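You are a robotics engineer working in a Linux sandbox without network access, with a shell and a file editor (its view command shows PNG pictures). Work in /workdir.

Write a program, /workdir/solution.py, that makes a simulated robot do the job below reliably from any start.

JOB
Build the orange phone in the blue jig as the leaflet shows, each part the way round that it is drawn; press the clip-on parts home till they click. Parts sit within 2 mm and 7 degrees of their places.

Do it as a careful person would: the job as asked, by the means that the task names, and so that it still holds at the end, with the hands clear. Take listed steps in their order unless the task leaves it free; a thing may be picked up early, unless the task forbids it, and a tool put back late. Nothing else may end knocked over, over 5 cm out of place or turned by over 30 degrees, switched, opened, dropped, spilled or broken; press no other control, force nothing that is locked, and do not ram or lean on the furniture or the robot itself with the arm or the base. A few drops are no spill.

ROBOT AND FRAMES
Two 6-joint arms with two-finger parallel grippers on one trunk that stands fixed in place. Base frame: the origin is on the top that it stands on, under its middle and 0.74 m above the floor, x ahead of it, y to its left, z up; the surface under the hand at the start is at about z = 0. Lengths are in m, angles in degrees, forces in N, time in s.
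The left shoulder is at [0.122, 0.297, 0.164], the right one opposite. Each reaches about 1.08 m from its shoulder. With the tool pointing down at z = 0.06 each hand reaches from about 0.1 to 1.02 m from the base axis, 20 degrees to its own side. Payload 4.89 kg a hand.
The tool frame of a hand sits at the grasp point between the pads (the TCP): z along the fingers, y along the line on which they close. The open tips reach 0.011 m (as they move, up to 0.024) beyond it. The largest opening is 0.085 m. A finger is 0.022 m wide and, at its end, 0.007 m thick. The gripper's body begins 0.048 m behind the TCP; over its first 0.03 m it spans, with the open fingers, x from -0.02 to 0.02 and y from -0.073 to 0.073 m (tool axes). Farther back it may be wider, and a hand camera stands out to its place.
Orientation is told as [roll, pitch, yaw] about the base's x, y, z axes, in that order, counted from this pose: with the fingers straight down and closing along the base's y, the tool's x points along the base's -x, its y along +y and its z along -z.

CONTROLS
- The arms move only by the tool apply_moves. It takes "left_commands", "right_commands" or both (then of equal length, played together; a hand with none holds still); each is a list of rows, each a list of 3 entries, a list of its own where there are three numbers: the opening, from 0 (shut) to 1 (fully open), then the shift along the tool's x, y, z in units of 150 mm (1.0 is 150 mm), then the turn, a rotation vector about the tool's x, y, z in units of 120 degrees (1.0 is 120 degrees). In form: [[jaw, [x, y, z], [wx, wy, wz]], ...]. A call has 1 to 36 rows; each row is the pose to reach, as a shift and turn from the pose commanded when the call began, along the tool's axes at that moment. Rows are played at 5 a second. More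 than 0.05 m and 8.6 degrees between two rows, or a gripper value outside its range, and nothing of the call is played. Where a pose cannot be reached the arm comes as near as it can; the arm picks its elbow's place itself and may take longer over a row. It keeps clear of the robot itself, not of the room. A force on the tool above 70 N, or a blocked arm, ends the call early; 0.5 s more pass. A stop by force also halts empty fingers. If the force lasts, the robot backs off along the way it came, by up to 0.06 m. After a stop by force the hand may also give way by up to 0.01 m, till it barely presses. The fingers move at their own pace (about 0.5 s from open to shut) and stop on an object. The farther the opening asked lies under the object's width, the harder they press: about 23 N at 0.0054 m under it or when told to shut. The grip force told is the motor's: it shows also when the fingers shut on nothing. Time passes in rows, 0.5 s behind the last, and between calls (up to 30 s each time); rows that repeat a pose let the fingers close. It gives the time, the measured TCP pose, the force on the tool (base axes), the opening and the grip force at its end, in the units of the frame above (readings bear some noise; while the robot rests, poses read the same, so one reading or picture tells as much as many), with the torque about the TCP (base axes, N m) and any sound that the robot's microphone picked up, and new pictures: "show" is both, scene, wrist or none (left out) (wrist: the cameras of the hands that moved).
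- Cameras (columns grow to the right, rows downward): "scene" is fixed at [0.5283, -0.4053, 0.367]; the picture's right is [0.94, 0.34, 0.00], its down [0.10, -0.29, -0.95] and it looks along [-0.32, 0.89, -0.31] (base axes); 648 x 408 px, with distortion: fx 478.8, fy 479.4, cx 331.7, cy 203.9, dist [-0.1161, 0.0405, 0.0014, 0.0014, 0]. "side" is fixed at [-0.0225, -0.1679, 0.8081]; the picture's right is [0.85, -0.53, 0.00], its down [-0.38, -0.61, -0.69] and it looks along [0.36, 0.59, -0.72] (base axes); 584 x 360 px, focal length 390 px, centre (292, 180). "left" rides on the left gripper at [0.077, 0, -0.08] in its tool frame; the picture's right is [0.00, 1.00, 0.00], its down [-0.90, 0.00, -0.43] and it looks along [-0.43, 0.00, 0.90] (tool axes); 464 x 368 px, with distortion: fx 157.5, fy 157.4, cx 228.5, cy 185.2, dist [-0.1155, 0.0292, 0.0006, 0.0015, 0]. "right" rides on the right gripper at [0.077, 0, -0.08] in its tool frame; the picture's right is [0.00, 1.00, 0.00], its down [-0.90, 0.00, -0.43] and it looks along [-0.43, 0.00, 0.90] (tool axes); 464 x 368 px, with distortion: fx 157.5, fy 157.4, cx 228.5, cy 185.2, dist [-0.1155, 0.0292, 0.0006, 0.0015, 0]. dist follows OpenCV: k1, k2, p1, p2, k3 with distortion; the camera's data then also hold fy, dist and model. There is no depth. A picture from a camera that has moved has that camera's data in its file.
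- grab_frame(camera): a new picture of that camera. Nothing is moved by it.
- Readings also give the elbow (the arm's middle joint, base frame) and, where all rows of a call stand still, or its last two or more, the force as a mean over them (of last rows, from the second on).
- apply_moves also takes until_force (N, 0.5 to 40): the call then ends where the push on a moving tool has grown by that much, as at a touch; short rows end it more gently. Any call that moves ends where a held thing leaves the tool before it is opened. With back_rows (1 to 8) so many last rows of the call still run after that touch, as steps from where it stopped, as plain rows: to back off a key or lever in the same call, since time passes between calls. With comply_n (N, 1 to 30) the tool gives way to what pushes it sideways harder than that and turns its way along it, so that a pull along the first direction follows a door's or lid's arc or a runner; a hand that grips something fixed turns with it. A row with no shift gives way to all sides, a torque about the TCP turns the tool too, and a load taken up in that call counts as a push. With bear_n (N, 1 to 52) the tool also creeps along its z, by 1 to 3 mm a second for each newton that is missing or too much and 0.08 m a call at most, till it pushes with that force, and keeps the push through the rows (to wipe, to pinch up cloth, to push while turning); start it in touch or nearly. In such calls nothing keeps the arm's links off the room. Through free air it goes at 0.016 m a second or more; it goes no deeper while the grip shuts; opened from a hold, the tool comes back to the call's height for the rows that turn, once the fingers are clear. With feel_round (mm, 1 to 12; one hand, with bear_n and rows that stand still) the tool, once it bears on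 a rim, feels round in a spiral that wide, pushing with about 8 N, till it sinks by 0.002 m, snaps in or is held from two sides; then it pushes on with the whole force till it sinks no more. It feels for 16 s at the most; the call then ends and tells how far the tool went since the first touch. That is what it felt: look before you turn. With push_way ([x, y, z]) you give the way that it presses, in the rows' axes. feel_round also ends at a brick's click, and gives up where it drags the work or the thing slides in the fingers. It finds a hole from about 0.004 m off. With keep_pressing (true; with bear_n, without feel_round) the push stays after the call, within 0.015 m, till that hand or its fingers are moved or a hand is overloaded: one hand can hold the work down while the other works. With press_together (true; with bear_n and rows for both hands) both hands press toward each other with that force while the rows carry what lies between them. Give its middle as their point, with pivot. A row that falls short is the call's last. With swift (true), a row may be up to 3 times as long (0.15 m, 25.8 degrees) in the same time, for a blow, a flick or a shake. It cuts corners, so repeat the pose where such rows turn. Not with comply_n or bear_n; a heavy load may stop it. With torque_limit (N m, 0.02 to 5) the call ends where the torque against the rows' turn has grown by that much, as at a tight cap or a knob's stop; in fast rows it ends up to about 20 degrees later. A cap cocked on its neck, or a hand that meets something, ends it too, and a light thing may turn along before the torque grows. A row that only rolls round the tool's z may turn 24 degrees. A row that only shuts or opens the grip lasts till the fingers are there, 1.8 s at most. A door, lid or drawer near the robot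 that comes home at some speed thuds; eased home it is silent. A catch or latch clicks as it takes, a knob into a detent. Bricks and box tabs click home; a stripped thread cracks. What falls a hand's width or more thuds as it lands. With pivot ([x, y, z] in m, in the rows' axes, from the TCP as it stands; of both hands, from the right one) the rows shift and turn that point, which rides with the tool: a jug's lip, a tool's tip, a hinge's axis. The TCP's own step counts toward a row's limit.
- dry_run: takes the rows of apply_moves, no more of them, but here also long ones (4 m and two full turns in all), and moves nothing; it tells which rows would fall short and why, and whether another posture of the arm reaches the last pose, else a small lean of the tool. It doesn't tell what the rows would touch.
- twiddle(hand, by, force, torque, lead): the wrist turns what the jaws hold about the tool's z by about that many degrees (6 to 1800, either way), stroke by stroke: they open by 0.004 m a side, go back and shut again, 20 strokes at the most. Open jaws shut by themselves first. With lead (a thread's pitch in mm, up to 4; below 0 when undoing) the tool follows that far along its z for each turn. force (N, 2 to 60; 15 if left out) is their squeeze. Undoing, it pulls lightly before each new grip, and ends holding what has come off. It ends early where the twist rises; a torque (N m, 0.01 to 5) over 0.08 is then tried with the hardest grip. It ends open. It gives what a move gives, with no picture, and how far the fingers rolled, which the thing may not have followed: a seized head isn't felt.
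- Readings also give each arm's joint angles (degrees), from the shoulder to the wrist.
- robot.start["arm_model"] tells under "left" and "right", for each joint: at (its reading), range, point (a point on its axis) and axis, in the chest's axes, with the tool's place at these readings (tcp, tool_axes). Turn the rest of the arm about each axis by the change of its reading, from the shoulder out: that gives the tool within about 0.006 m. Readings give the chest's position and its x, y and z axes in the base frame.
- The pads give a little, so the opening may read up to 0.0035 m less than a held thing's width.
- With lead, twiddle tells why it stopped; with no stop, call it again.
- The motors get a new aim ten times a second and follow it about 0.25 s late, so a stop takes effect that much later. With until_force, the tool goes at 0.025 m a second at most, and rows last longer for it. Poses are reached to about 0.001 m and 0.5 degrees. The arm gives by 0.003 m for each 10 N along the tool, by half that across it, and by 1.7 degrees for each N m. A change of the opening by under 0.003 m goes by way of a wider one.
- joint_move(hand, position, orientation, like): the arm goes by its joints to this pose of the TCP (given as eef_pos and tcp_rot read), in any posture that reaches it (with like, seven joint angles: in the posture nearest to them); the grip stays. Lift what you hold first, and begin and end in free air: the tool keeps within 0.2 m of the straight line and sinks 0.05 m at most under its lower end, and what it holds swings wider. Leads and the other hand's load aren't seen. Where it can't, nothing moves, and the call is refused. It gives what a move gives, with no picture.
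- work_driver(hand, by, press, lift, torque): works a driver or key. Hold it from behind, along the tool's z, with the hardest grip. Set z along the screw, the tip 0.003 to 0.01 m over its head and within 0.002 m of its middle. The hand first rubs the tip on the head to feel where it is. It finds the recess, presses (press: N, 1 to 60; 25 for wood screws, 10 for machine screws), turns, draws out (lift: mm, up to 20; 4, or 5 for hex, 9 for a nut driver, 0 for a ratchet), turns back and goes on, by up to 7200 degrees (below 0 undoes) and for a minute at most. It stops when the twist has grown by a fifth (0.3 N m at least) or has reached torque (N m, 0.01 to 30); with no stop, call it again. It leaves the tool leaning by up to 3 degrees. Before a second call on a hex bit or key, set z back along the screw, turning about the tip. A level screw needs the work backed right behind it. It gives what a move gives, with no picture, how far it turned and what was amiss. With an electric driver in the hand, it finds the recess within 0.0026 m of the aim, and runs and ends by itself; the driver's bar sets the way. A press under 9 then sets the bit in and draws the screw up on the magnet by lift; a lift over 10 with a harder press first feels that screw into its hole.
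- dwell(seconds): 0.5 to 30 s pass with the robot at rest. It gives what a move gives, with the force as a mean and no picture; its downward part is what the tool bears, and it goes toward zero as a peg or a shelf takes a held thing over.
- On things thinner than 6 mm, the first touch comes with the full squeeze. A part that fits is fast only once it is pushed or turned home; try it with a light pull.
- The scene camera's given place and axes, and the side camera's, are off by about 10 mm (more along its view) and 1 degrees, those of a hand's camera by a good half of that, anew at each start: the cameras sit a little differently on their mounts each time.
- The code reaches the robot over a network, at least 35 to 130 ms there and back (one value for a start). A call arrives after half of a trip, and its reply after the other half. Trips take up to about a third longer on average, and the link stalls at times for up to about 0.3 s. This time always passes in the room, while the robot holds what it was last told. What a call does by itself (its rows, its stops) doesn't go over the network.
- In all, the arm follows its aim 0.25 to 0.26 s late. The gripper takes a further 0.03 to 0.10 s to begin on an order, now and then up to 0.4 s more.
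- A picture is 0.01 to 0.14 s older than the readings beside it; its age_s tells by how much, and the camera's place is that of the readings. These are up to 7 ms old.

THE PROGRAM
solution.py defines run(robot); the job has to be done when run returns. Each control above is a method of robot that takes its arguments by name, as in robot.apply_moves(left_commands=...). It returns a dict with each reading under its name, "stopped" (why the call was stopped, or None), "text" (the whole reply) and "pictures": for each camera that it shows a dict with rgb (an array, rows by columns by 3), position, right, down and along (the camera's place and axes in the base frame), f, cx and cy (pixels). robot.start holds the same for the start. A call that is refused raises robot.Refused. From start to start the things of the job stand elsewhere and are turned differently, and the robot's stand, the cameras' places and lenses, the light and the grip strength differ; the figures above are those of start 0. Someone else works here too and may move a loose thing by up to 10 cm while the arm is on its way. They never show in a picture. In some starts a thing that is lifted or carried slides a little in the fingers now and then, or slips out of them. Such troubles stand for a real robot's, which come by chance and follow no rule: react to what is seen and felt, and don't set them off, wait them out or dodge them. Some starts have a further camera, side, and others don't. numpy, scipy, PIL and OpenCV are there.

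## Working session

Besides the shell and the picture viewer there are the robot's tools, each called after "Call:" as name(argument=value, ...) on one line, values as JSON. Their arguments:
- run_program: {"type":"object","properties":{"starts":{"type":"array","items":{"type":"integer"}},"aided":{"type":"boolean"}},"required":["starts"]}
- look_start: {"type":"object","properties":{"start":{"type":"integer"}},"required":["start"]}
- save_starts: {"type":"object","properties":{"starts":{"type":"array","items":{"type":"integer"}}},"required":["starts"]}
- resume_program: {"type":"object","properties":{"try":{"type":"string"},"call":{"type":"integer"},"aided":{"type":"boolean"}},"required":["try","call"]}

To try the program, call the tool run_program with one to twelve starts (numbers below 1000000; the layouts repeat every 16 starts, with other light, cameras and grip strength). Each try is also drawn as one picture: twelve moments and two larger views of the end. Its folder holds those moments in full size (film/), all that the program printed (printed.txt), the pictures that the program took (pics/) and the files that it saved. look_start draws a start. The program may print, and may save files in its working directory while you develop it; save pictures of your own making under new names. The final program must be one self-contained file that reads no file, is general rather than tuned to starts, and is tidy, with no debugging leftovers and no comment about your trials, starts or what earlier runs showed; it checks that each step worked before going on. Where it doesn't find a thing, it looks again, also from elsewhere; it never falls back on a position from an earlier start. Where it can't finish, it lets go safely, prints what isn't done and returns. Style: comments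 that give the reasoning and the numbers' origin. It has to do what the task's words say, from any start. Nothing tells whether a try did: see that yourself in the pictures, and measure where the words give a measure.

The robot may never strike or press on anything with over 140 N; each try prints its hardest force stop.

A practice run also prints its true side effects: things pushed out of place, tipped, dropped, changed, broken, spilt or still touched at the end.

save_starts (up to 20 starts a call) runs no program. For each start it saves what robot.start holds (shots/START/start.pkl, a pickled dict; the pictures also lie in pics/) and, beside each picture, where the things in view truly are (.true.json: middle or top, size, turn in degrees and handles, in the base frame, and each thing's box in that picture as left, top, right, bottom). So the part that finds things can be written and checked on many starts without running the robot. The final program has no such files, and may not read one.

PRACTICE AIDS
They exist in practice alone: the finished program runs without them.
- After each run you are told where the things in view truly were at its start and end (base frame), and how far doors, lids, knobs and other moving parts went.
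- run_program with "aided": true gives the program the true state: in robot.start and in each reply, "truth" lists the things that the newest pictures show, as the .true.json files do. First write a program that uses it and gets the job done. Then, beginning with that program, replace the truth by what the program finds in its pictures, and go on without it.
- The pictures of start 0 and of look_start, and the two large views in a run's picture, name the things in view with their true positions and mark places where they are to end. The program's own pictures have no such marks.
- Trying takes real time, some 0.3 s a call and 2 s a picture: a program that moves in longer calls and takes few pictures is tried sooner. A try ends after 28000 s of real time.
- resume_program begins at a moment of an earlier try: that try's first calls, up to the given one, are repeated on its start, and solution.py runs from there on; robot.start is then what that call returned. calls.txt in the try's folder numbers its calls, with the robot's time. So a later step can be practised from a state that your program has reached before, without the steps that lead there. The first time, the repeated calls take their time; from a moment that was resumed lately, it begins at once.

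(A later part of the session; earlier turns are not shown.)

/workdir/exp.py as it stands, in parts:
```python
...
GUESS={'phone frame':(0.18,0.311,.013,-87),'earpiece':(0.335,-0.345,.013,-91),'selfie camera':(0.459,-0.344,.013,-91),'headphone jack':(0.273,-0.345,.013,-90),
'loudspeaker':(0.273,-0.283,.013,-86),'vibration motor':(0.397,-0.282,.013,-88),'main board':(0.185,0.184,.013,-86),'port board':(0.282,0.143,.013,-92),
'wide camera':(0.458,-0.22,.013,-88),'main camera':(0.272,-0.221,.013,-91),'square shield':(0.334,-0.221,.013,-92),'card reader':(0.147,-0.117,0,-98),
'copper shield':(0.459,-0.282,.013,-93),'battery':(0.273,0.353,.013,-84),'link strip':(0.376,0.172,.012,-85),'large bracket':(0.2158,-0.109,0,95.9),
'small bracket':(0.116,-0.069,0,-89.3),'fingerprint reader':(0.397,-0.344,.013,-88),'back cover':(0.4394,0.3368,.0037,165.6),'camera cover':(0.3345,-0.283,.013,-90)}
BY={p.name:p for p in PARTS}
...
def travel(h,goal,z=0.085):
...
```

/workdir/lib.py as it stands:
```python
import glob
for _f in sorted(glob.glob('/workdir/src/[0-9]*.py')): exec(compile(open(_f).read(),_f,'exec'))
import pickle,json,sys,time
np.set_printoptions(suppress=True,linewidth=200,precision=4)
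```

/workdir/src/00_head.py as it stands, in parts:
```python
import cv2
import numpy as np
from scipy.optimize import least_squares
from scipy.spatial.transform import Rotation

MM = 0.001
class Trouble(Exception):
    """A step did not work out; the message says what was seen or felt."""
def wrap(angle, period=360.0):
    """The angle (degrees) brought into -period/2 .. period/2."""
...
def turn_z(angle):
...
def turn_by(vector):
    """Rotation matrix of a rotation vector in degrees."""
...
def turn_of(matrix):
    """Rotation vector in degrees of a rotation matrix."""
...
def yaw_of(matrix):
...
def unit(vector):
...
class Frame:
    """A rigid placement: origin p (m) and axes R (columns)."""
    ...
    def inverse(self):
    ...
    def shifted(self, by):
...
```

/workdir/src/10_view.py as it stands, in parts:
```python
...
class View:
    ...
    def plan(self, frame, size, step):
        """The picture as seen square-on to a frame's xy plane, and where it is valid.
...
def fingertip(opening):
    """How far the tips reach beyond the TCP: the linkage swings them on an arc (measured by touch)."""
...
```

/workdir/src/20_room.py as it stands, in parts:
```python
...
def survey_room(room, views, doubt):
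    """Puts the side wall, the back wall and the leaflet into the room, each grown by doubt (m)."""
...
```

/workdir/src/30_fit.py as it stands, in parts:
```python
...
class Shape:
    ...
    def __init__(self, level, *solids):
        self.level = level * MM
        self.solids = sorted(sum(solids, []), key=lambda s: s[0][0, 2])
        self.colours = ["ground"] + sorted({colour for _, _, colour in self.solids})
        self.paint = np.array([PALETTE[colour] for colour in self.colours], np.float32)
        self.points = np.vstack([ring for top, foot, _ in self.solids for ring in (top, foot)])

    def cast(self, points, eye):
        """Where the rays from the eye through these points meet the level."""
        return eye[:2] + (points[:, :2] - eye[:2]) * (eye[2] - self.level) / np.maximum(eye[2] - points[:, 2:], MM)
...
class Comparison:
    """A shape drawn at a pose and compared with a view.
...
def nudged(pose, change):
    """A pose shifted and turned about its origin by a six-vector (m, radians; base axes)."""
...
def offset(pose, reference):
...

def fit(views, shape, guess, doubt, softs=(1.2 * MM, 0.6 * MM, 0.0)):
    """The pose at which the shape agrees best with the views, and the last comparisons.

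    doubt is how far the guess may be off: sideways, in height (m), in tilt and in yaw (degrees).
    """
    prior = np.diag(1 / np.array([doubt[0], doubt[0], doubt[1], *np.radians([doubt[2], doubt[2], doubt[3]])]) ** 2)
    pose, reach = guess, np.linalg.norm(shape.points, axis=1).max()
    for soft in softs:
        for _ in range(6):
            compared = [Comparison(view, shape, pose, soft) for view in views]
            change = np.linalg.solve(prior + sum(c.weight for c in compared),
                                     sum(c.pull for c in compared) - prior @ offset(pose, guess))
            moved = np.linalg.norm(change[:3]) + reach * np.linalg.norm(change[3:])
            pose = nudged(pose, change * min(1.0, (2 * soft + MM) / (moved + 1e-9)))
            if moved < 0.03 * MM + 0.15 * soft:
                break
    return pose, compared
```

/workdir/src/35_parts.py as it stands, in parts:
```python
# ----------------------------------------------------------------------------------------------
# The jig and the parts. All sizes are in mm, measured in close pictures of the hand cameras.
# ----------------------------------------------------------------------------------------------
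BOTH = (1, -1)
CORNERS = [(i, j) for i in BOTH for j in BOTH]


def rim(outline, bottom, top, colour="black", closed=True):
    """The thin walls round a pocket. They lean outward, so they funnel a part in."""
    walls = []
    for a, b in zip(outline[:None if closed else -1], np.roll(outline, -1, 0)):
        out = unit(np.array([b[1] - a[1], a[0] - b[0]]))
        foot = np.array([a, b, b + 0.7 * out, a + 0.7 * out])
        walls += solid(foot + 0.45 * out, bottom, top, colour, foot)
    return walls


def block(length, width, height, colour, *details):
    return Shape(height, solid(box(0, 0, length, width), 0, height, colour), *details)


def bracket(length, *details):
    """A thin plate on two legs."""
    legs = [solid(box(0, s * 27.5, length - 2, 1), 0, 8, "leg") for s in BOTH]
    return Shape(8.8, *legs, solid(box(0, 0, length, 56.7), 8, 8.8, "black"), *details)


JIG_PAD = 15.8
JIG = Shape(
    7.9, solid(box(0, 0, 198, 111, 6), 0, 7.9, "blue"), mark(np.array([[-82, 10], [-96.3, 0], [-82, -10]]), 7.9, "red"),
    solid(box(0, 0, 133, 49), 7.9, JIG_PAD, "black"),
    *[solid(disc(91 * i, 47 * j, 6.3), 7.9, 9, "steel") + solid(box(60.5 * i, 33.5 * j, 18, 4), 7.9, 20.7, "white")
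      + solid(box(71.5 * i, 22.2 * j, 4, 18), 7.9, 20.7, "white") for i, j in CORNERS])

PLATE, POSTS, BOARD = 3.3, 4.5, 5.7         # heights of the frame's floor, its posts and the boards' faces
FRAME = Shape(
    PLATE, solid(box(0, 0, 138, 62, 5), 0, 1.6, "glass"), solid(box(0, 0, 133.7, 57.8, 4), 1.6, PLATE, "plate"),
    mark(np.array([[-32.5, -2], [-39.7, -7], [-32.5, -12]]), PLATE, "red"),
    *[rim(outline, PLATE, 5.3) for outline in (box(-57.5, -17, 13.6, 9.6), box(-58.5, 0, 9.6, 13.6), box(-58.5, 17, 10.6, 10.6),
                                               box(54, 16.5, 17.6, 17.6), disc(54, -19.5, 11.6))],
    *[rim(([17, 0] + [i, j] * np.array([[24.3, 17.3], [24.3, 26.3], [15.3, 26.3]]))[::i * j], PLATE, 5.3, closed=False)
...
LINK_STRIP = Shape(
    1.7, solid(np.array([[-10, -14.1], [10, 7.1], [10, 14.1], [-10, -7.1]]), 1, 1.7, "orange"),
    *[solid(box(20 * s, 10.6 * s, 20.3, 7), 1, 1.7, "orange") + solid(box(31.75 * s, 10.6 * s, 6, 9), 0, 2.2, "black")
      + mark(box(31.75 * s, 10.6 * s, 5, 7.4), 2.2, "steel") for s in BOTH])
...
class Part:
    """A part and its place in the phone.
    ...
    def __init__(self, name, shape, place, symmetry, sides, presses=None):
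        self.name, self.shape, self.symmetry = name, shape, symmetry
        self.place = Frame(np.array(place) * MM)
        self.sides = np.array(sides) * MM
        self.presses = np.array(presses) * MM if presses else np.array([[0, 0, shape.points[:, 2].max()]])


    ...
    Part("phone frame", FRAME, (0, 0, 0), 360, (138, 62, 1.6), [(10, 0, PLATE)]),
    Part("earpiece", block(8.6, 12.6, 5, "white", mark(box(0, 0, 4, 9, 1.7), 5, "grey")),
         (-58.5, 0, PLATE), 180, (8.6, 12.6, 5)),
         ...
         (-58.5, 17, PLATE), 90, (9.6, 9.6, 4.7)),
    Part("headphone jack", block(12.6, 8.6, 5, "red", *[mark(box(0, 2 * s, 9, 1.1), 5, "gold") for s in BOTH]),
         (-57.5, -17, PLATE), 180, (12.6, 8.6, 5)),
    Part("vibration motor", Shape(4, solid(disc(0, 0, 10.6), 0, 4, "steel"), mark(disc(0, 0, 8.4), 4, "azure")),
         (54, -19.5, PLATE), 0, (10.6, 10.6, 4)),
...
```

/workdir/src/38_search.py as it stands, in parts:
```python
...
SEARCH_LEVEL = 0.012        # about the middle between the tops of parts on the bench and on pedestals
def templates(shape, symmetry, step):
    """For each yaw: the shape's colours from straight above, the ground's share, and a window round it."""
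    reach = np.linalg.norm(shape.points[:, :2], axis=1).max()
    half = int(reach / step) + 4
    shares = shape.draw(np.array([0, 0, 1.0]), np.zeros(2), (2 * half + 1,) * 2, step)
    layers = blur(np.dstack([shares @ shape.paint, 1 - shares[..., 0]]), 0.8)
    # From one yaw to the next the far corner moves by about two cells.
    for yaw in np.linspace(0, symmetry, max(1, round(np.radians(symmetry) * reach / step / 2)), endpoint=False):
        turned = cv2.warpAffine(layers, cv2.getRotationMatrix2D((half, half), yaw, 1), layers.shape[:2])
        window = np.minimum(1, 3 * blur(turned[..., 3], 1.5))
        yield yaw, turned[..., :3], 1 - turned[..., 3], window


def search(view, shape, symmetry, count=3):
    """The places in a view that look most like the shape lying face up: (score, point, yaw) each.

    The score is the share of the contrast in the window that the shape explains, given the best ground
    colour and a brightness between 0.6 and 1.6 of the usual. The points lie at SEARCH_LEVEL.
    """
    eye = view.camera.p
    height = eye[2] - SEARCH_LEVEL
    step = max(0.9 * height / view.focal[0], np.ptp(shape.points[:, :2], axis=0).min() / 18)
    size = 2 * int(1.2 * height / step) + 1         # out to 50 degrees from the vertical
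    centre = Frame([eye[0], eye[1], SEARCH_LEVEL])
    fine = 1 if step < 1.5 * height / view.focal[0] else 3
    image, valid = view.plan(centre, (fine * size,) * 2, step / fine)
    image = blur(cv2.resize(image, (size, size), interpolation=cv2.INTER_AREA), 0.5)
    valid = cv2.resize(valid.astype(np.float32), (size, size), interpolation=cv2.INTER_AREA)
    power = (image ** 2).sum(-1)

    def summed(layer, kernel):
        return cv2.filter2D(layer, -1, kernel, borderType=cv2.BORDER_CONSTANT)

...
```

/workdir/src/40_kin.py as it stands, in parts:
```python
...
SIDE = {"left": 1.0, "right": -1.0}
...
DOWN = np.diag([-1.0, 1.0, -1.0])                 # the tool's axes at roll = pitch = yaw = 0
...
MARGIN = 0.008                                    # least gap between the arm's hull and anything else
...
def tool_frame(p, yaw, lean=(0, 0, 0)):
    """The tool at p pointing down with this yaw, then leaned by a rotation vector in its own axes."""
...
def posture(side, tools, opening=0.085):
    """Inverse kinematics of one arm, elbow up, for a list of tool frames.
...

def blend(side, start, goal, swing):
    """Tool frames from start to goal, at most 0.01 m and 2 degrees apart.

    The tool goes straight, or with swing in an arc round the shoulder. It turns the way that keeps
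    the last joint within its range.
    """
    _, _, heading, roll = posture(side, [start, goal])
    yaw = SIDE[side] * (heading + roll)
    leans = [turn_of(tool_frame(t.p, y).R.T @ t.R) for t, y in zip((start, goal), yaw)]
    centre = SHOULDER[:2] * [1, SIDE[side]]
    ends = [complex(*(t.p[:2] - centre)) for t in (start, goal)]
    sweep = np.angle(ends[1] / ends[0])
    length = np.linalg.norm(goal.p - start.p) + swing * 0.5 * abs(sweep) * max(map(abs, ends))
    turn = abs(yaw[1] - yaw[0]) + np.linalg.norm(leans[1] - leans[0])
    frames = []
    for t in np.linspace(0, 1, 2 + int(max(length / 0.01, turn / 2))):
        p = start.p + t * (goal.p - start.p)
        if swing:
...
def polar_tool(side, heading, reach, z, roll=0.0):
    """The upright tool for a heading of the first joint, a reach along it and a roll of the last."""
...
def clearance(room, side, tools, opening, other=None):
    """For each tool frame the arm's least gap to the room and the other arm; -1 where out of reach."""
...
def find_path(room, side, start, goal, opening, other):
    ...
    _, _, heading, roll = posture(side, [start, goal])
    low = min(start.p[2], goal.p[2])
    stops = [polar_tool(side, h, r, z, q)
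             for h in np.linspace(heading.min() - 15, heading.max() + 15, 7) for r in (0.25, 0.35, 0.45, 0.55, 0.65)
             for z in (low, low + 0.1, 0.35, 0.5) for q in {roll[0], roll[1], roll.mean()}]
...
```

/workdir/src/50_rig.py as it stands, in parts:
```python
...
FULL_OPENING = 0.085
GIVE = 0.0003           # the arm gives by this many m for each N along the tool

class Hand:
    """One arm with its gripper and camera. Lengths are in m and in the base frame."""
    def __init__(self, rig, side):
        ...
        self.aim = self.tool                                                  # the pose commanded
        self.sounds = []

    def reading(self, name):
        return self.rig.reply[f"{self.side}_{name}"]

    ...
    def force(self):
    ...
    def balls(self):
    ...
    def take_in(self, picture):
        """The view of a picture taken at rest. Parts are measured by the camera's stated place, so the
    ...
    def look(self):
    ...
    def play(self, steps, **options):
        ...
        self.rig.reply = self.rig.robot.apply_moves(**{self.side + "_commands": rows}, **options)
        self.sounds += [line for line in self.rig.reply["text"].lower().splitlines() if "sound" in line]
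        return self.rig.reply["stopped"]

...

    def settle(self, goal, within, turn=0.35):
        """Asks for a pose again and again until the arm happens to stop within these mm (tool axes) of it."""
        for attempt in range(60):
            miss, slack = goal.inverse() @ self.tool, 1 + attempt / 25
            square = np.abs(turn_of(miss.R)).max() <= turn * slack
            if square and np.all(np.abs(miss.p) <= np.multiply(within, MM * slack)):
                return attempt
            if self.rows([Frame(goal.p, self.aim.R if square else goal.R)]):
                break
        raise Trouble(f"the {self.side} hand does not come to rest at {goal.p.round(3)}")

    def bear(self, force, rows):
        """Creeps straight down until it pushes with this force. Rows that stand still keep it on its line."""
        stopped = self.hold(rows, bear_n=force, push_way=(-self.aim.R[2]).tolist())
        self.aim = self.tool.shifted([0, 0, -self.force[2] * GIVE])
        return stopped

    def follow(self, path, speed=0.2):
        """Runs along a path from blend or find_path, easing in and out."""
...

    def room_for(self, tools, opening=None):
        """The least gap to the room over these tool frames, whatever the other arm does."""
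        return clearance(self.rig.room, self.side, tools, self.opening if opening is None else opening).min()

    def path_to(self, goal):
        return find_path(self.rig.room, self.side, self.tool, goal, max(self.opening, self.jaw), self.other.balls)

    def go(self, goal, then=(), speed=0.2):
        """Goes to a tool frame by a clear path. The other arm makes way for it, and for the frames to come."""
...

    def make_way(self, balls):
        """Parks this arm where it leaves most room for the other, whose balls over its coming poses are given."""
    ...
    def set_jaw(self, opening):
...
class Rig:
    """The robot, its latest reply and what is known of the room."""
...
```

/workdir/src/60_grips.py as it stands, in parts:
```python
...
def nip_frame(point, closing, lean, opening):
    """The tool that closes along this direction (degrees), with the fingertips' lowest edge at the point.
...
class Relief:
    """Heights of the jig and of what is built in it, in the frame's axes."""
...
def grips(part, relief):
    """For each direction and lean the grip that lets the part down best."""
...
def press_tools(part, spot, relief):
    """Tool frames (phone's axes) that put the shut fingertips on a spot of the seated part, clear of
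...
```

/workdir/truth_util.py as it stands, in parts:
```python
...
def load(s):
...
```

```bash
cd /workdir; python3 - <<'E'
s=open('src/35_parts.py').read()
a=s.index('    Part("earpiece"'); b=s.index('    Part("headphone jack"'); c=s.index('    Part("vibration motor"')
s=s[:a]+s[b:c]+s[a:b]+s[c:]
open('src/35_parts.py','w').write(s)

s=open('src/30_fit.py').read()
old=s[s.index('def fit(views'):]
s=s.replace(old,'''def fit(views, shape, guess, free, softs=(1.2 * MM, 0.6 * MM, 0.0)):
    """The pose at which the shape agrees best with the views, and the last comparisons.

    free names what may change, in the guess's own axes: x, y, z for shifts and X, Y, Z for turns.
    """
    moves = np.kron(np.eye(2), guess.R)[:, ["xyzXYZ".index(name) for name in free]]
    # A weak pull (5 mm, 10 degrees) toward the guess keeps in place what the pictures do not tell.
    prior = np.diag(1 / np.repeat([5 * MM, np.radians(10)], 3) ** 2)
    pose = guess
    for soft in softs:
        for _ in range(6):
            compared = [Comparison(view, shape, pose, soft) for view in views]
            weight = prior + sum(c.weight for c in compared)
            pull = sum(c.pull for c in compared) - prior @ offset(pose, guess)
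            change = moves @ np.linalg.solve(moves.T @ weight @ moves, moves.T @ pull)
            moved = np.linalg.norm(change[:3]) + shape.reach * np.linalg.norm(change[3:])
            pose = nudged(pose, change * min(1.0, (2 * soft + MM) / (moved + 1e-9)))
            if moved < 0.03 * MM + 0.15 * soft:
                break
    return pose, compared


def calibrate(views, shape, pose):
    """Finds a hand camera's mount, and the place and yaw of a shape lying level, from views of it."""
    mount = views[0].mount
    for soft in np.repeat([6, 3, 1.2, 0.0], 5) * MM:
        weight, pull = np.diag(1 / np.repeat([0.02, 0.05, 0.05], 3) ** 2), np.zeros(9)
        for view in views:
            # To a picture, moving the camera is the same as moving the shape the other way.
            camera, moves = view.camera, np.zeros((6, 9))
            moves[:3, :3] = moves[3:, 3:6] = -camera.R
            moves[:3, 3:6] = -np.cross(camera.R.T, pose.p - camera.p).T
            moves[0, 6] = moves[1, 7] = moves[5, 8] = 1
            compared = Comparison(view, shape, pose, soft)
            weight += moves.T @ compared.weight @ moves
            pull += moves.T @ compared.pull
        change = np.linalg.solve(weight, pull)
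        mount.error = mount.error @ nudged(Frame(), change[:6])
        pose = nudged(pose, np.r_[change[6:8], 0, 0, 0, change[8]])
    return pose, [Comparison(view, shape, pose).explained for view in views]
''')
s=s.replace('''for ring in (top, foot)])
''','''for ring in (top, foot)])
        self.reach = np.linalg.norm(self.points[:, :2], axis=1).max()
        self.height = self.points[:, 2].max()
''',1)
open('src/30_fit.py','w').write(s)
s=open('src/35_parts.py').read().replace('shape.points[:, 2].max()','shape.height'); open('src/35_parts.py','w').write(s)

s=open('src/38_search.py').read()
s=s.replace('''    reach = np.linalg.norm(shape.points[:, :2], axis=1).max()
    half = int(reach / step) + 4''','''    half = int(shape.reach / step) + 4''').replace('* reach / step / 2','* shape.reach / step / 2')
s=s.replace('''def search(view, shape, symmetry, count=3):''','''def search(view, shape, symmetry, near=None, count=2):''')
s=s.replace('''    size = 2 * int(1.2 * height / step) + 1         # out to 50 degrees from the vertical
    centre = Frame([eye[0], eye[1], SEARCH_LEVEL])
''','''    # The search goes out to 45 degrees from the vertical, or 0.025 m round a given point.
    size = 2 * int(((height if near is None else 0.025) + shape.reach) / step) + 1
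    centre = Frame([*(eye if near is None else near)[:2], SEARCH_LEVEL])
''')
open('src/38_search.py','w').write(s)

s=open('src/40_kin.py').read()
s=s.replace('''    low = min(start.p[2], goal.p[2])
    stops = [polar_tool(side, h, r, z, q)
''','''    low, lean = min(start.p[2], goal.p[2]), Frame(R=turn_by((lean_of(side, start) + lean_of(side, goal)) / 2))
    stops = [polar_tool(side, h, r, z, q) @ lean
''')
s=s.replace('''def blend(side''','''def lean_of(side, tool):
    """The tool's lean, as tool_frame takes it."""
    tilt = np.cross([0, 0, -1], tool.R[:, 2])
    return np.degrees(np.arcsin(np.linalg.norm(tilt))) * tool.R.T @ tilt / (np.linalg.norm(tilt) + 1e-12)


def blend(side''')
s=s.replace('lean_of(side, ','lean_of(')
s=s.replace('''    yaw = SIDE[side] * (heading + roll)
    leans = [turn_of(tool_frame(t.p, y).R.T @ t.R) for t, y in zip((start, goal), yaw)]
''','''    leans = [lean_of(start), lean_of(goal)]
    yaw = SIDE[side] * (heading + roll)
    yaw += wrap(np.array([yaw_of(t.R @ turn_by(-lean) @ DOWN) for t, lean in zip((start, goal), leans)]) - yaw)
''')
open('src/40_kin.py','w').write(s)

s=open('src/50_rig.py').read()
old=s[s.index('    def settle('):s.index('    def bear(')]
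s=s.replace(old,'''    def settle(self, goal, within, turn=0.35):
        """Asks for a pose again and again until the arm happens to stop near enough to it.

        within: mm along the pads, across them and in height; turn: degrees.
        """
        axes = np.array([np.cross(goal.R[:, 1], UP), goal.R[:, 1], UP])
        for attempt in range(60):
            miss, slack = offset(self.tool, goal), 1 + attempt / 25
            square = np.degrees(np.abs(miss[3:]).max()) <= turn * slack
            if square and np.all(np.abs(axes @ miss[:3]) <= np.multiply(within, MM * slack)):
                return
            if self.force[2] > 6 or self.rows([Frame(goal.p, self.aim.R if square else goal.R)]):
                break
        raise Trouble(f"the {self.side} hand does not come to rest at {goal.p.round(3)}")

''')
s=s.replace('''GIVE = 0.0003 ''','''UP = np.array([0, 0, 1.0])
TRAVEL_HEIGHT = 0.08    # of the TCP: the tips and what hangs from them then clear the jig and the trays
GIVE = 0.0003 ''')
s=s.replace('''    def make_way(''','''    def travel(self, goal, then=()):
        """Goes from one low place to another, by way of the travel height unless they are near each other."""
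        start = self.tool
        if np.linalg.norm(goal.p - start.p) > 0.09 or np.linalg.norm(turn_of(start.R.T @ goal.R)) > 15:
            for end in (start, goal):
                if end.p[2] < TRAVEL_HEIGHT - 0.008:
                    self.go(end.shifted((TRAVEL_HEIGHT - end.p[2]) * UP), [goal, *then])
        self.go(goal, then)

    def vantages(self, point, distance, way=UP, yaw=None):
        """Tool frames from which the camera sees a point from about this way and distance: (cost, frame),
        cheapest first. The tool turns little, or to the yaw given."""
        start = (self.tool.yaw + 180) if yaw is None else yaw
        ways = [way, UP] + [turn_z(a) @ [np.sin(b), 0, np.cos(b)] for a in range(0, 360, 45) for b in (0.35, 0.65)]
        camera, options = (STATED_CAMERA @ self.mount.error).p, []
        for turn in range(-180, 180, 30):
            for lean in (0, 20, -20):
                axes = tool_frame([0, 0, 0], start + turn, (0, lean, 0)).R
                for other in ways:
                    x, y, z = -other @ axes
                    tool = Frame(point + distance * other - axes @ camera, axes)
                    # The point must lie between the fingertips and the picture's edge.
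                    if -0.5 < x / z < 0.25 and abs(y / z) < 0.7:
                        tool.p[2] = max(tool.p[2], TRAVEL_HEIGHT - 0.014)
                        cost = 6 * np.linalg.norm(other - way) + abs(lean) / 20 + abs(turn) / (90 if yaw is None else 30)
                        options.append((cost, tool))
        options.sort(key=lambda option: option[0])
        for first in range(0, len(options), 12):
            batch = options[first:first + 12]
            yield from (option for option, gap in zip(batch, self.room_for([tool for _, tool in batch])) if gap > MARGIN)

    def make_way(''')
old=s[s.index('    def room_for('):s.index('    def path_to(')]
s=s.replace(old,'''    def room_for(self, tools, opening=None):
        """For each tool frame the gap to the room and to the other arm's base, which cannot make way."""
        opening = max(self.opening, self.jaw) if opening is None else opening
        return clearance(self.rig.room, self.side, tools, opening, self.other.balls[:3])

''')
s=s.replace('''        self.sounds += [line for line in self.rig.reply["text"].lower().splitlines() if "sound" in line]
''','''        self.sounds += [line for line in self.rig.reply["text"].lower().splitlines() if "sound" in line or "click" in line]
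''')
s+='''
    def look_at(self, point, distance, way=UP, yaw=None, hands=None):
        """A view of a point, by the hand that gets the best one with the least ado; None if none can."""
        offers = []
        for hand in hands or self.hands.values():
            for cost, tool in islice(hand.vantages(np.asarray(point), distance, way, yaw), 3):
                offers.append((cost + 2 * np.linalg.norm(tool.p - hand.tool.p), hand, tool))
        for _, hand, tool in sorted(offers, key=lambda offer: offer[0]):
            try:
                hand.travel(tool)
                return hand.look()
            except Trouble as trouble:
                print(f"  looking from elsewhere: {trouble}")
        return None
'''
open('src/50_rig.py','w').write(s)
s=open('src/00_head.py').read().replace('import cv2\n','from itertools import islice\n\nimport cv2\n').replace('from scipy.optimize import least_squares\n','')
open('src/00_head.py','w').write(s)

open('src/70_find.py','w').write('''

# ----------------------------------------------------------------------------------------------
# Finding the jig and the parts
# ----------------------------------------------------------------------------------------------
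CLOSE = 0.135                           # the nearest view that keeps the fingertips 0.04 m over the bench
LEVELS = np.array([0, 6, 13]) * MM      # what parts lie on: the bench, a tray, a pedestal in a tray


def crossing(views, points):
    """Where the rays from the views' eyes through these points come nearest to each other."""
    across = [np.eye(3) - np.outer(ray, ray) for ray in unit(np.array(points) - [view.camera.p for view in views])]
    return np.linalg.solve(sum(across), sum(a @ point for a, point in zip(across, points)))


class Finder:
    """Knows the bench from the hand cameras' pictures."""

    def __init__(self, rig):
        self.rig = rig
        self.overview = [hand.take_in(rig.reply["pictures"][side]) for side, hand in rig.hands.items()]
        self.side_wall, self.back_wall, self.leaflet = survey_room(rig.room, self.overview, 0.015)
        self.bench = 0.0
        self.jig = None

    def survey(self, spacing=0.19, shift=0.0):
        """Looks the bench over, from the side wall to 1.1 m from it; beyond that lies another job."""
        self.overview = self.overview[:2]
        columns = self.side_wall - np.arange(0.13 + shift, 1.1, spacing)
        rows = np.arange(0.15 + shift / 2, self.back_wall - 0.05, spacing)
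        points = [np.array([x, y, 0]) for i, y in enumerate(columns) for x in rows[::(-1) ** i]]
        for point in points:
            x, y, _ = self.leaflet.inverse()(point)
            if x < 0 or abs(y) > 0.21:
                view = self.rig.look_at(point, 1.25 * spacing)
                self.overview += [view] if view else []

    def leads(self, shape, symmetry):
        """Places where the overview shows something like the shape, the likeliest first: (point, yaw)."""
        hits = sorted((hit for view in self.overview for hit in search(view, shape, symmetry)), key=lambda hit: -hit[0])
        leads = []
        for score, point, yaw in hits:
            if score > 0.15 and self.side_wall - point[1] < 1.15 and all(np.linalg.norm(point - p) > 0.025 for p, _ in leads):
                leads.append((point, yaw))
        return leads

    def find_jig(self):
        """Measures the bench's height by a touch on the jig's pad, then both cameras' mounts and the jig."""
        for point, yaw in self.leads(JIG, 360)[:3]:
            view = self.rig.look_at(point, 0.2)
            hits = search(view, JIG, 360) if view else []
            if hits and hits[0][0] > 0.4:
                self.jig = Frame([*hits[0][1][:2], 0], turn_z(hits[0][2]))
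                break
        else:
            raise Trouble("the jig is not to be seen")
        for hand in self.rig.hands.values():
            self.touch_pad(hand)
        self.jig.p[2] = self.bench
        poses = [self.calibrate(hand) for hand in self.rig.hands.values()]
        self.jig = nudged(poses[0], offset(poses[1], poses[0]) / 2)

    def touch_pad(self, hand):
        hand.jaw = 0.0
        tools = [self.jig @ nip_frame([x, 0, JIG_PAD * MM + 0.008], closing, 0, 0.0) for x in (0, 0.04, -0.04) for closing in (0, 90, 180, 270)]
        tools = [tool for tool, gap in zip(tools, hand.room_for(tools)) if gap > MARGIN]
        if tools:
            tool = min(tools, key=lambda tool: abs(wrap(tool.yaw - hand.tool.yaw)))
            hand.travel(tool.shifted(0.02 * UP))
            hand.look()
            hand.go(tool)
            hand.bear(2, 20)
            hand.bear(3, 4)
            self.bench = hand.tool.p[2] - fingertip(0) - JIG_PAD * MM
            print(f"  {hand.side} touch {self.bench / MM:.2f} {hand.force}")
            hand.rise(0.02)

    def calibrate(self, hand):
        """Turning the hand between the views tells the camera's offset from the jig's."""
        views = []
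        for index, roll in enumerate((-150, -90, -30, 30, 90, 150)):
            yaw = SIDE[hand.side] * (posture(hand.side, [tool_frame(self.jig.p, 0)])[2][0] + roll)
            point = self.jig([(-0.04, 0.04, 0)[index % 3], 0, 0.01])
            view = self.rig.look_at(point, (0.15, 0.19)[index % 2], yaw=yaw, hands=[hand])
            views += [view] if view else []
        pose, explained = calibrate(views, JIG, self.jig)
        hand.mount.known = True
        print(f"  {hand.side} mount", (hand.mount.error.p / MM).round(2), turn_of(hand.mount.error.R).round(2),
              (pose.p / MM).round(2), round(pose.yaw, 2), np.round(explained, 2))
        return pose

    def inspect(self, part, point):
        """The part's pose, if close views show it at or near this point."""
        shape, distance = part.shape, CLOSE + 0.4 * part.shape.reach
        for _ in range(2):
            first = self.rig.look_at(point, distance)
            if not first:
                return None
            hits = [hit for hit in search(first, shape, part.symmetry, point) if hit[0] > 0.45] or search(first, shape, part.symmetry)
            if not hits or hits[0][0] < 0.3:
                return None
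            (score, found, yaw), there = hits[0], np.linalg.norm(hits[0][1] - point) < 0.03
            point = found
            if there:
                break
        # A second view from 30 degrees to the side gives the height.
        hand, ray = self.rig.hands[first.side], unit(first.camera.p - point)
        aside = first.tool.R[:, 1] * (-1 if ray @ first.tool.R[:, 1] > 0 else 1)
        second = self.rig.look_at(point, distance, unit(ray + 0.58 * aside), hands=[hand])
        again = search(second, shape, part.symmetry, point) if second else []
        if not again:
            return None
        views = [first, second]
        top = crossing(views, [point, again[0][1]])
        turns = "XYZ" if shape.reach > 0.02 else "Z" if part.symmetry else ""
        pose, compared = fit(views, shape, Frame(top - shape.level * UP, turn_z(yaw)), "xyz" + turns)
        levels = self.bench + LEVELS - [0, 0, MM * (shape is LINK_STRIP)]
        level = levels[np.abs(levels - pose.p[2]).argmin()]
        print(f"  seen {score:.2f} {again[0][0]:.2f}", (pose.p / MM).round(1), f"{pose.yaw:.1f} tilt {pose.tilt:.1f}", [round(float(c.explained), 2) for c in compared])
        if abs(level - pose.p[2]) < 1.5 * MM and pose.tilt < 2:
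            pose, compared = fit(views, shape, Frame([*pose.p[:2], level], turn_z(pose.yaw)), "xy" + turns[-1:], (0.0,))
        return pose
''')
s=open('src/50_rig.py').read()
s=s.replace('''    def follow(''','''    def rise(self, height, way=UP):
        start = self.aim
        return self.rows([start.shifted(part * height * way) for part in (0.15, 0.5, 1)])

    def follow(''')
open('src/50_rig.py','w').write(s)
E
cat > devwrap.py <<'E'

import pickle, time
np.set_printoptions(suppress=True, linewidth=200, precision=3)
LOG = []
_take_in = Hand.take_in
def _logged(self, picture):
    import sys
    f = sys._getframe(1); names = []
    while f and len(names) < 5: names.append(f.f_code.co_name); f = f.f_back
    pic = dict(picture); pic['rgb'] = cv2.imencode('.png', np.asarray(picture['rgb'], np.uint8))[1]
    entry = dict(tag=TAG[0], by=names, side=self.side, opening=self.opening, pic=pic, mount=(self.mount.error.p, self.mount.error.R), time=self.rig.reply['time_s'])
    with open('views.pkl', 'ab') as fh: pickle.dump(entry, fh)
    return _take_in(self, picture)
Hand.take_in = _logged
TAG = ['start']
E
cat > build.sh <<'E'
#!/bin/bash
# build.sh [extra files]: solution.py = src + extras
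cd /workdir; cat src/[0-9]*.py "$@" > solution.py; python3 -m py_compile solution.py
E
chmod +x build.sh
cat > e_survey.py <<'E'

def run(robot):
    rig = Rig(robot); finder = Finder(rig); t0 = time.process_time()
    TAG[0] = 'survey'; finder.survey(); print('survey', len(finder.overview), rig.reply['time_s'], time.process_time() - t0)
    TAG[0] = 'jig'; finder.find_jig(); print('jig', rig.reply['time_s'], time.process_time() - t0)
    pickle.dump(dict(mounts={s: (h.mount.error.p, h.mount.error.R) for s, h in rig.hands.items()}, jig=(finder.jig.p, finder.jig.R), bench=finder.bench, room=rig.room.solids), open('state.pkl', 'wb'))
E
./build.sh devwrap.py e_survey.py
```

```text
(no output)
```

Call:
run_program(starts=[9])

```text
start 9: the program ran to its end; ended at 224 s after 91 calls; force stops 0; side effects: none; picture: runs/018_start9/film.png
truly, at the start (base frame, m): phone frame middle [0.18, 0.311, 0.017], turned -87.0 degrees; earpiece middle [0.335, -0.345, 0.016], turned -91.0 degrees; selfie camera middle [0.459, -0.344, 0.016], turned -91.0 degrees; headphone jack middle [0.273, -0.345, 0.016], turned -90.0 degrees; loudspeaker middle [0.273, -0.283, 0.016], turned -86.0 degrees; vibration motor middle [0.397, -0.282, 0.015], turned -88.0 degrees; green main board middle [0.185, 0.184, 0.015], turned -86.0 degrees; blue port board middle [0.282, 0.143, 0.015], turned -92.0 degrees; teal battery middle [0.273, 0.353, 0.016], turned -84.0 degrees; fingerprint reader middle [0.397, -0.344, 0.015], turned -92.0 degrees; main camera middle [0.272, -0.221, 0.016], turned -91.0 degrees; wide camera middle [0.458, -0.22, 0.016], turned -88.0 degrees; square shield middle [0.334, -0.221, 0.015], turned -92.0 degrees; copper shield middle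 [0.459, -0.282, 0.015], turned -93.0 degrees; card reader middle [0.147, -0.117, 0.002], turned 81.0 degrees; orange link strip middle [0.376, 0.172, 0.013], turned -85.0 degrees
truly, at the end (base frame, m): phone frame middle [0.18, 0.311, 0.017], turned -87.0 degrees; earpiece middle [0.335, -0.345, 0.016], turned -91.0 degrees; selfie camera middle [0.459, -0.344, 0.016], turned -91.0 degrees; headphone jack middle [0.273, -0.345, 0.016], turned -90.0 degrees; loudspeaker middle [0.273, -0.283, 0.016], turned -86.0 degrees; vibration motor middle [0.397, -0.282, 0.015], turned -88.0 degrees; green main board middle [0.185, 0.184, 0.015], turned -86.0 degrees; blue port board middle [0.282, 0.143, 0.015], turned -92.0 degrees; teal battery middle [0.273, 0.353, 0.016], turned -84.0 degrees; fingerprint reader middle [0.397, -0.344, 0.015], turned -92.0 degrees; main camera middle [0.272, -0.221, 0.016], turned -91.0 degrees; wide camera middle [0.458, -0.22, 0.016], turned -88.0 degrees; square shield middle [0.334, -0.221, 0.015], turned -92.0 degrees; copper shield middle [0.459, -0.282, 0.015], turned -93.0 degrees; card reader middle [0.147, -0.117, 0.002], turned 81.0 degrees; orange link strip middle [0.376, 0.172, 0.013], turned -85.0 degrees
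survey 18 113.4 2.0414666400000003
  left touch -0.66 [-0.11  0.13  2.71]
  right touch -0.38 [-0.55 -0.36  3.21]
  left mount [-4.32  3.76 -7.75] [ 0.12  0.21 -0.6 ] [330.87 -64.29  -0.38] -89.92 [0.58 0.65 0.48 0.59 0.49 0.61]
  right mount [ 3.31 -8.69  2.53] [-0.18  0.01 -0.32] [329.72 -65.22  -0.38] -89.84 [0.53 0.59 0.42 0.62 0.51 0.59]
jig 224.0 16.475907756999998
```

```bash
cd /workdir
python3 - <<'E'
s=open('src/70_find.py').read()
s=s.replace('''        self.bench = 0.0
        self.jig = None
''','''        self.jig = None
''')
s=s.replace('''        for hand in self.rig.hands.values():
            self.touch_pad(hand)
        self.jig.p[2] = self.bench
        poses = [self.calibrate(hand) for hand in self.rig.hands.values()]
        self.jig = nudged(poses[0], offset(poses[1], poses[0]) / 2)
''','''        for hand in self.rig.hands.values():
            self.touch_pad(hand)
            self.jig = self.calibrate(hand)
            hand.phone = self.jig.shifted(JIG_PAD * MM * UP)
''')
s=s.replace('''            self.bench = hand.tool.p[2] - fingertip(0) - JIG_PAD * MM
            print(f"  {hand.side} touch {self.bench / MM:.2f} {hand.force}")''','''            hand.bench = hand.tool.p[2] - fingertip(0) - JIG_PAD * MM
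            print(f"  {hand.side} touch {hand.bench / MM:.2f} {hand.force}")''')
s=s.replace('calibrate(views, JIG, self.jig)','calibrate(views, JIG, Frame([*self.jig.p[:2], hand.bench], self.jig.R))')
s=s.replace('def inspect(self, part, point):','def inspect(self, hand, part, point):')
s=s.replace('first = self.rig.look_at(point, distance)','first = self.rig.look_at(point, distance, hands=[hand])')
s=s.replace('hand, ray = self.rig.hands[first.side], unit(first.camera.p - point)','ray = unit(first.camera.p - point)')
s=s.replace('self.bench + LEVELS','hand.bench + LEVELS')
open('src/70_find.py','w').write(s)
s=open('src/50_rig.py').read()
s=s.replace('''        self.sounds = []
''','''        self.sounds = []
        # The two arms' readings differ by about 1 mm, so each keeps its own measure of bench and phone.
        self.bench, self.phone = 0.0, None
''')
open('src/50_rig.py','w').write(s)
open('src/80_work.py','w').write('''

# ----------------------------------------------------------------------------------------------
# Building the phone
# ----------------------------------------------------------------------------------------------
def turned(pose, part):
    """The poses that look the same as this one, each with the cost of preferring it."""
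    return [(pose @ Frame(R=turn_z(turn)), 0.5 * bool(turn)) for turn in range(0, 360, part.symmetry or 30)]


class Builder:
    def __init__(self, rig, finder):
        self.rig, self.finder, self.built = rig, finder, []

    def plans(self, part, pose, options, hands):
        """Ways to bring the part from this pose to its place, best first: (hand, pose, grip)."""
        found = []
        for hand in hands:
            seat = hand.phone @ part.place
            # Of the turns that look alike, the one nearest to the seat's keeps the part as it was laid out.
            start = min((alike for alike, _ in turned(pose, part)), key=lambda alike: abs(wrap(alike.yaw - seat.yaw)))
            for grip in options:
                opening = grip.width + 0.006
                there = hand.room_for([seat @ grip.tool, (seat @ grip.tool).shifted(0.04 * UP)], opening).min()
                alikes = turned(start, part)
                tools = [alike @ grip.tool for alike, _ in alikes]
                gaps = np.minimum(hand.room_for(tools, opening), hand.room_for([t.shifted(0.04 * UP) for t in tools], opening))
                for (alike, cost), tool, gap in zip(alikes, tools, np.minimum(gaps, there)):
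                    if gap > MARGIN / 2 and tool.tilt < 36 and grip.under < pose.p[2] - hand.bench - 0.6 * MM:
                        cost += grip.cost + 40 * max(0, 0.02 - gap) + 0.3 * np.linalg.norm(tool.p - hand.tool.p)
                        found.append((cost + abs(wrap(tool.yaw - hand.tool.yaw)) / 900, hand, alike, grip))
        return [plan[1:] for plan in sorted(found, key=lambda plan: plan[0])]

    def pick(self, hand, part, pose, grip):
        """Takes the part and lifts it; returns its pose in the tool's axes."""
        tool, out = pose @ grip.tool, pose.R[:, 2]
        hand.jaw = grip.width + 0.006
        hand.travel(tool.shifted(0.018 * out), [tool])
        stopped = hand.rows([tool.shifted(height * out) for height in (0.010, 0.004, 0)], until_force=4)
        if stopped:
            hand.rise(0.02, out)
            raise Trouble("the fingers met something beside the part")
        hand.settle(tool, (0.8, 0.6, 0.25))
        # Closing centres the part between the pads and turns it square to them.
        held, wanted = hand.tool.inverse() @ pose, grip.tool.inverse()
        held = Frame([held.p[0], wanted.p[1], held.p[2]], wanted.R)
        hand.set_jaw(max(grip.width - 0.003, 0.0062))
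        print(f"  grip c{grip.closing} l{grip.lean} short {grip.short / MM:.1f} {hand.side}: w {(hand.opening - grip.width) / MM:.1f} f {hand.reading('gripper_force')} {hand.force}")
        hand.rise(0.025, out)
        return held

    def in_hand(self, hand, part, grip, held):
        view = hand.look()
        free = "yx"[grip.closing // 90 % 2] if part.shape.reach < 0.02 else "xyzXYZ"
        pose, (compared,) = fit([view], part.shape, view.tool @ held, free, (0.6 * MM, 0.0))
        change = (view.tool @ held).inverse() @ pose
        print(f"  in hand {change.p / MM} {turn_of(change.R).round(1)} expl {compared.explained:.2f} w {(hand.opening - grip.width) / MM:.1f}")
        return view.tool.inverse() @ pose

    def place(self, hand, part, grip, held):
        seat = hand.phone @ part.place
        tool, hover = seat @ held.inverse(), part.shape.height + MM
        hand.travel(tool.shifted((hover + 0.012) * UP), [tool])
        self.in_hand(hand, part, grip, held)
        hand.go(tool.shifted((hover + MM) * UP))
        hand.settle(tool.shifted(hover * UP), (0.3, 0.3, 0.8))
        for force, rows in ((2, int(1500 * hover) + 5), (3, 4)):
            hand.bear(force, rows)
            print(f"  down {(seat.inverse() @ hand.tool @ held).p / MM} {hand.force} {hand.sounds}")
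        hand.set_jaw(grip.width + 0.003)
        hand.rise(hover + 0.012)

    def check(self, hand, part):
        seat = hand.phone @ part.place
        view = self.rig.look_at(seat([0, 0, part.shape.level]), CLOSE + 0.3 * part.shape.reach, hands=[hand])
        pose, (compared,) = fit([view], part.shape, seat, "xyZ" if part.symmetry else "xy")
        change = seat.inverse() @ pose
        print(f"  placed {change.p / MM} {change.yaw:.1f} expl {compared.explained:.2f} {hand.sounds}")
        return pose

    def press(self, hand, part, relief, forces):
        for spot in part.presses:
            options = [(cost, hand.phone @ tool) for cost, tool in press_tools(part, spot, relief)]
            gaps = hand.room_for([tool for _, tool in options], 0.0)
            _, tool = min(((cost + abs(wrap(tool.yaw - hand.tool.yaw)) / 300, tool) for (cost, tool), gap in zip(options, gaps) if gap > MARGIN), key=lambda option: option[0])
            hand.jaw = 0.0
            hand.travel(tool.shifted(0.018 * UP), [tool])
            hand.go(tool.shifted(0.006 * UP))
            hand.settle(tool.shifted(0.005 * UP), (0.7, 0.7, 1))
            line = ""
            for force in forces:
                hand.sounds = []
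                hand.bear(force, 13 if force == forces[0] and not line else 4)
                line += f" {hand.force[2]:.0f}N:{(hand.tool.p - tool.p)[2] / MM:.2f}{hand.sounds or ''}"
            print("  press" + line)
            hand.rise(0.02)
''')
E
cat >> devwrap.py <<'E'

CALLS = [0]
class Counting:
    def __init__(self, robot): self._r = robot; self.start = robot.start; self.Refused = robot.Refused
    def __getattr__(self, name):
        def call(**kw):
            CALLS[0] += 1
            return getattr(self._r, name)(**kw)
        return call
def checkpoint(name, builder):
    rig = builder.rig
    st = dict(calls=CALLS[0], built=[p.name for p in builder.built], room=rig.room.solids, jig=(builder.finder.jig.p, builder.finder.jig.R),
              walls=(builder.finder.side_wall, builder.finder.back_wall, builder.finder.leaflet.p, builder.finder.leaflet.R),
              hands={s: dict(mount=(h.mount.error.p, h.mount.error.R), bench=h.bench, phone=(h.phone.p, h.phone.R), bias=h.bias, jaw=h.jaw, aim=(h.aim.p, h.aim.R)) for s, h in rig.hands.items()})
    try: allst = pickle.load(open('ck.pkl', 'rb'))
    except FileNotFoundError: allst = {}
    allst[name] = st; pickle.dump(allst, open('ck.pkl', 'wb')); print(f'== {name}: call {CALLS[0]} t {rig.reply["time_s"]:.0f} cpu {time.process_time():.0f}')
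def restore(robot, run, name):
    st = pickle.load(open(f'/workdir/runs/{run}/ck.pkl', 'rb'))[name]; CALLS[0] = st['calls']
    rig = Rig(Counting(robot)); finder = Finder.__new__(Finder); finder.rig = rig; finder.jig = Frame(*st['jig']); rig.room.solids = st['room']
    finder.side_wall, finder.back_wall = st['walls'][:2]; finder.leaflet = Frame(*st['walls'][2:]); finder.overview = []
    for s, d in st['hands'].items():
        h = rig.hands[s]; h.mount.error = Frame(*d['mount']); h.mount.known = True; h.bench = d['bench']; h.phone = Frame(*d['phone']); h.bias = d['bias']; h.jaw = d['jaw']; h.aim = Frame(*d['aim'])
    b = Builder(rig, finder); b.built = [p for p in PARTS if p.name in st['built']]
    return b
E
python3 - <<'E'
import re
g=re.search(r'GUESS=.*?\n(?=BY=)',open('/workdir/exp.py').read(),re.S).group(0)
open('/workdir/e_mech.py','w').write('\n'+g+'''
RESUME=None
STOP='none'
def run(robot):
    if RESUME: b=restore(robot,*RESUME); rig=b.rig; finder=b.finder
    else:
        rig = Rig(Counting(robot)); finder = Finder(rig); finder.find_jig(); b=Builder(rig,finder); checkpoint('jig',b)
    for part in PARTS[len(b.built):]:
        TAG[0]=part.name; g=GUESS[part.name]; pose=Frame(g[:3],turn_z(g[3])); relief=Relief(b.built); options=grips(part,relief)
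        hand=b.plans(part,pose,options,rig.hands.values())[0][0]
        pose=finder.inspect(hand,part,np.array([*g[:2],SEARCH_LEVEL]))
        hand,pose,grip=b.plans(part,pose,options,[hand])[0]
        held=b.pick(hand,part,pose,grip); b.in_hand(hand,part,grip,held); b.place(hand,part,grip,held); pose=b.check(hand,part)
        b.press(hand,part,relief,(2,6,12,20,30,2)); pose=b.check(hand,part)
        if part is PARTS[0]:
            hand.phone=pose; hand.other.phone=b.check(hand.other,part)
        b.built.append(part); checkpoint(part.name,b)
        if part.name==STOP: break
''')
E
sed -i "s/^STOP=.*/STOP='port board'/" e_mech.py; ./build.sh devwrap.py e_mech.py
```

```text
(no output)
```

Call:
run_program(starts=[9])

```text
start 9: the program ran to its end; ended at 624 s after 443 calls; force stops 0; side effects: none; picture: runs/019_start9/film.png
truly, at the start (base frame, m): phone frame middle [0.18, 0.311, 0.017], turned -87.0 degrees; earpiece middle [0.335, -0.345, 0.016], turned -91.0 degrees; selfie camera middle [0.459, -0.344, 0.016], turned -91.0 degrees; headphone jack middle [0.273, -0.345, 0.016], turned -90.0 degrees; loudspeaker middle [0.273, -0.283, 0.016], turned -86.0 degrees; vibration motor middle [0.397, -0.282, 0.015], turned -88.0 degrees; green main board middle [0.185, 0.184, 0.015], turned -86.0 degrees; blue port board middle [0.282, 0.143, 0.015], turned -92.0 degrees; teal battery middle [0.273, 0.353, 0.016], turned -84.0 degrees; fingerprint reader middle [0.397, -0.344, 0.015], turned -92.0 degrees; main camera middle [0.272, -0.221, 0.016], turned -91.0 degrees; wide camera middle [0.458, -0.22, 0.016], turned -88.0 degrees; square shield middle [0.334, -0.221, 0.015], turned -92.0 degrees; copper shield middle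 [0.459, -0.282, 0.015], turned -93.0 degrees; card reader middle [0.147, -0.117, 0.002], turned 81.0 degrees; orange link strip middle [0.376, 0.172, 0.013], turned -85.0 degrees
truly, at the end (base frame, m): phone frame middle [0.33, -0.065, 0.02], turned -90.0 degrees; earpiece middle [0.33, -0.006, 0.022], turned -90.0 degrees; selfie camera middle [0.348, -0.006, 0.022], turned -90.0 degrees; headphone jack middle [0.273, -0.346, 0.016], turned -91.0 degrees; loudspeaker middle [0.347, -0.119, 0.022], turned -90.0 degrees; vibration motor middle [0.311, -0.119, 0.022], turned -89.0 degrees; green main board middle [0.33, -0.035, 0.023], turned -90.0 degrees; blue port board middle [0.327, -0.118, 0.023], turned -90.0 degrees; teal battery middle [0.273, 0.353, 0.016], turned -84.0 degrees; fingerprint reader middle [0.397, -0.344, 0.015], turned -92.0 degrees; main camera middle [0.272, -0.221, 0.016], turned -91.0 degrees; wide camera middle [0.458, -0.22, 0.016], turned -88.0 degrees; square shield middle [0.334, -0.221, 0.015], turned -92.0 degrees; copper shield middle [0.459, -0.282, 0.015], turned -93.0 degrees; card reader middle [0.147, -0.117, 0.002], turned 81.0 degrees; orange link strip middle [0.376, 0.172, 0.013], turned -85.0 degrees
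.591  1.256] [ 0.06 -0.43  1.01] []
  down [-0.413  0.591  1.056] [ 0.03 -0.79  2.57] []
  placed [-0.187  0.473  0.   ] 0.4 expl 0.32 []
  press 1N:0.55 5N:0.35 11N:0.15 19N:-0.25 28N:-0.45 7N:0.25
  placed [-0.259  0.211  0.   ] 0.3 expl 0.34 []
== selfie camera: call 264 t 393 cpu 21
  seen 0.62 0.72 [ 396.7 -282.6   12.8] 0.0 tilt 0.0 [0.91, 0.48]
  grip c180 l0 short 0.7 right: w 0.1 f 12.1 [-0.03 -0.27  0.09]
  in hand [0.    0.081 0.   ] [ 0.  0. -0.] expl 0.63 w 0.1
  in hand [ 0.    -0.121  0.   ] [ 0.  0. -0.] expl 0.27 w 0.1
  down [-0.085  0.317  1.359] [-0.07 -0.73  1.74] []
  down [-0.085  0.317  1.359] [-0.2  -0.54  2.95] []
  placed [0.413 0.203 0.   ] -0.0 expl 0.85 []
  press 1N:1.00 6N:0.80 10N:0.60 19N:0.30 29N:0.10 7N:0.80
  placed [0.2   0.278 0.   ] -0.0 expl 0.83 []
== vibration motor: call 307 t 447 cpu 23
  seen 0.74 0.48 [ 272.7 -283.7   12.9] 4.6 tilt 0.0 [0.95, 0.91]
  grip c180 l0 short 0.0 right: w 0.4 f 9.6 [0.07 0.03 0.01]
  in hand [ 0.    -0.177  0.   ] [ 0. -0.  0.] expl 0.81 w 0.4
  in hand [ 0.    -0.583  0.   ] [-0.  0. -0.] expl 0.63 w 0.4
  down [ 0.43  -0.074  0.476] [0.   0.36 1.01] []
  down [0.33  0.071 0.376] [-0.32 -0.12  2.56] []
  placed [0.776 0.044 0.   ] -4.1 expl 0.39 []
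  press 1N:0.53 5N:0.43 11N:0.33 19N:0.13 29N:-0.27 7N:0.43
  placed [0.284 0.274 0.   ] -5.3 expl 0.35 []
== loudspeaker: call 351 t 502 cpu 26
  seen 0.61 0.44 [185.1 184.3  12.5] -86.1 tilt 0.5 [0.82, 0.75]
  grip c90 l0 short 0.4 right: w 0.0 f 7.4 [-0.13  0.32  0.38]
  in hand [ 0.229  0.086 -0.013] [ 0.3 -0.1 -0.1] expl 0.78 w 0.0
  in hand [ 0.353  0.063 -0.107] [ 0.4 -0.5 -0. ] expl 0.75 w 0.0
  down [0.021 0.102 0.46 ] [ 0.03 -0.14  0.94] []
  down [0.021 0.102 0.26 ] [-0.45 -0.41  3.23] []
  placed [-0.16   0.058  0.   ] 0.1 expl 0.72 []
  press 1N:0.84 5N:0.84 12N:0.64 19N:0.54 29N:0.34 7N:0.84
  placed [-0.148  0.172  0.   ] 0.0 expl 0.69 []
== main board: call 404 t 571 cpu 29
  seen 0.79 0.57 [281.7 143.1  12.3] -91.5 tilt 0.0 [0.84, 0.79]
  grip c180 l-12 short 0.4 right: w 0.3 f 9.6 [-0.12  0.15 -0.39]
  in hand [-0.     0.029  0.   ] [-0.  0.  0.] expl 0.74 w 0.3
  in hand [ 0.    -0.746  0.   ] [ 0.  0. -0.] expl 0.28 w 0.3
  down [-0.471  0.18   0.9  ] [-0.16 -0.22  1.17] []
  down [-0.471  0.18   0.8  ] [-0.52 -0.61  3.32] []
  placed [-0.413  0.386  0.   ] -0.3 expl 0.69 []
  press 1N:0.90 5N:0.80 11N:0.60 19N:0.40 28N:0.20 7N:0.80
  placed [-0.294  0.295  0.   ] 0.1 expl 0.78 []
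== port board: call 443 t 624 cpu 32
```

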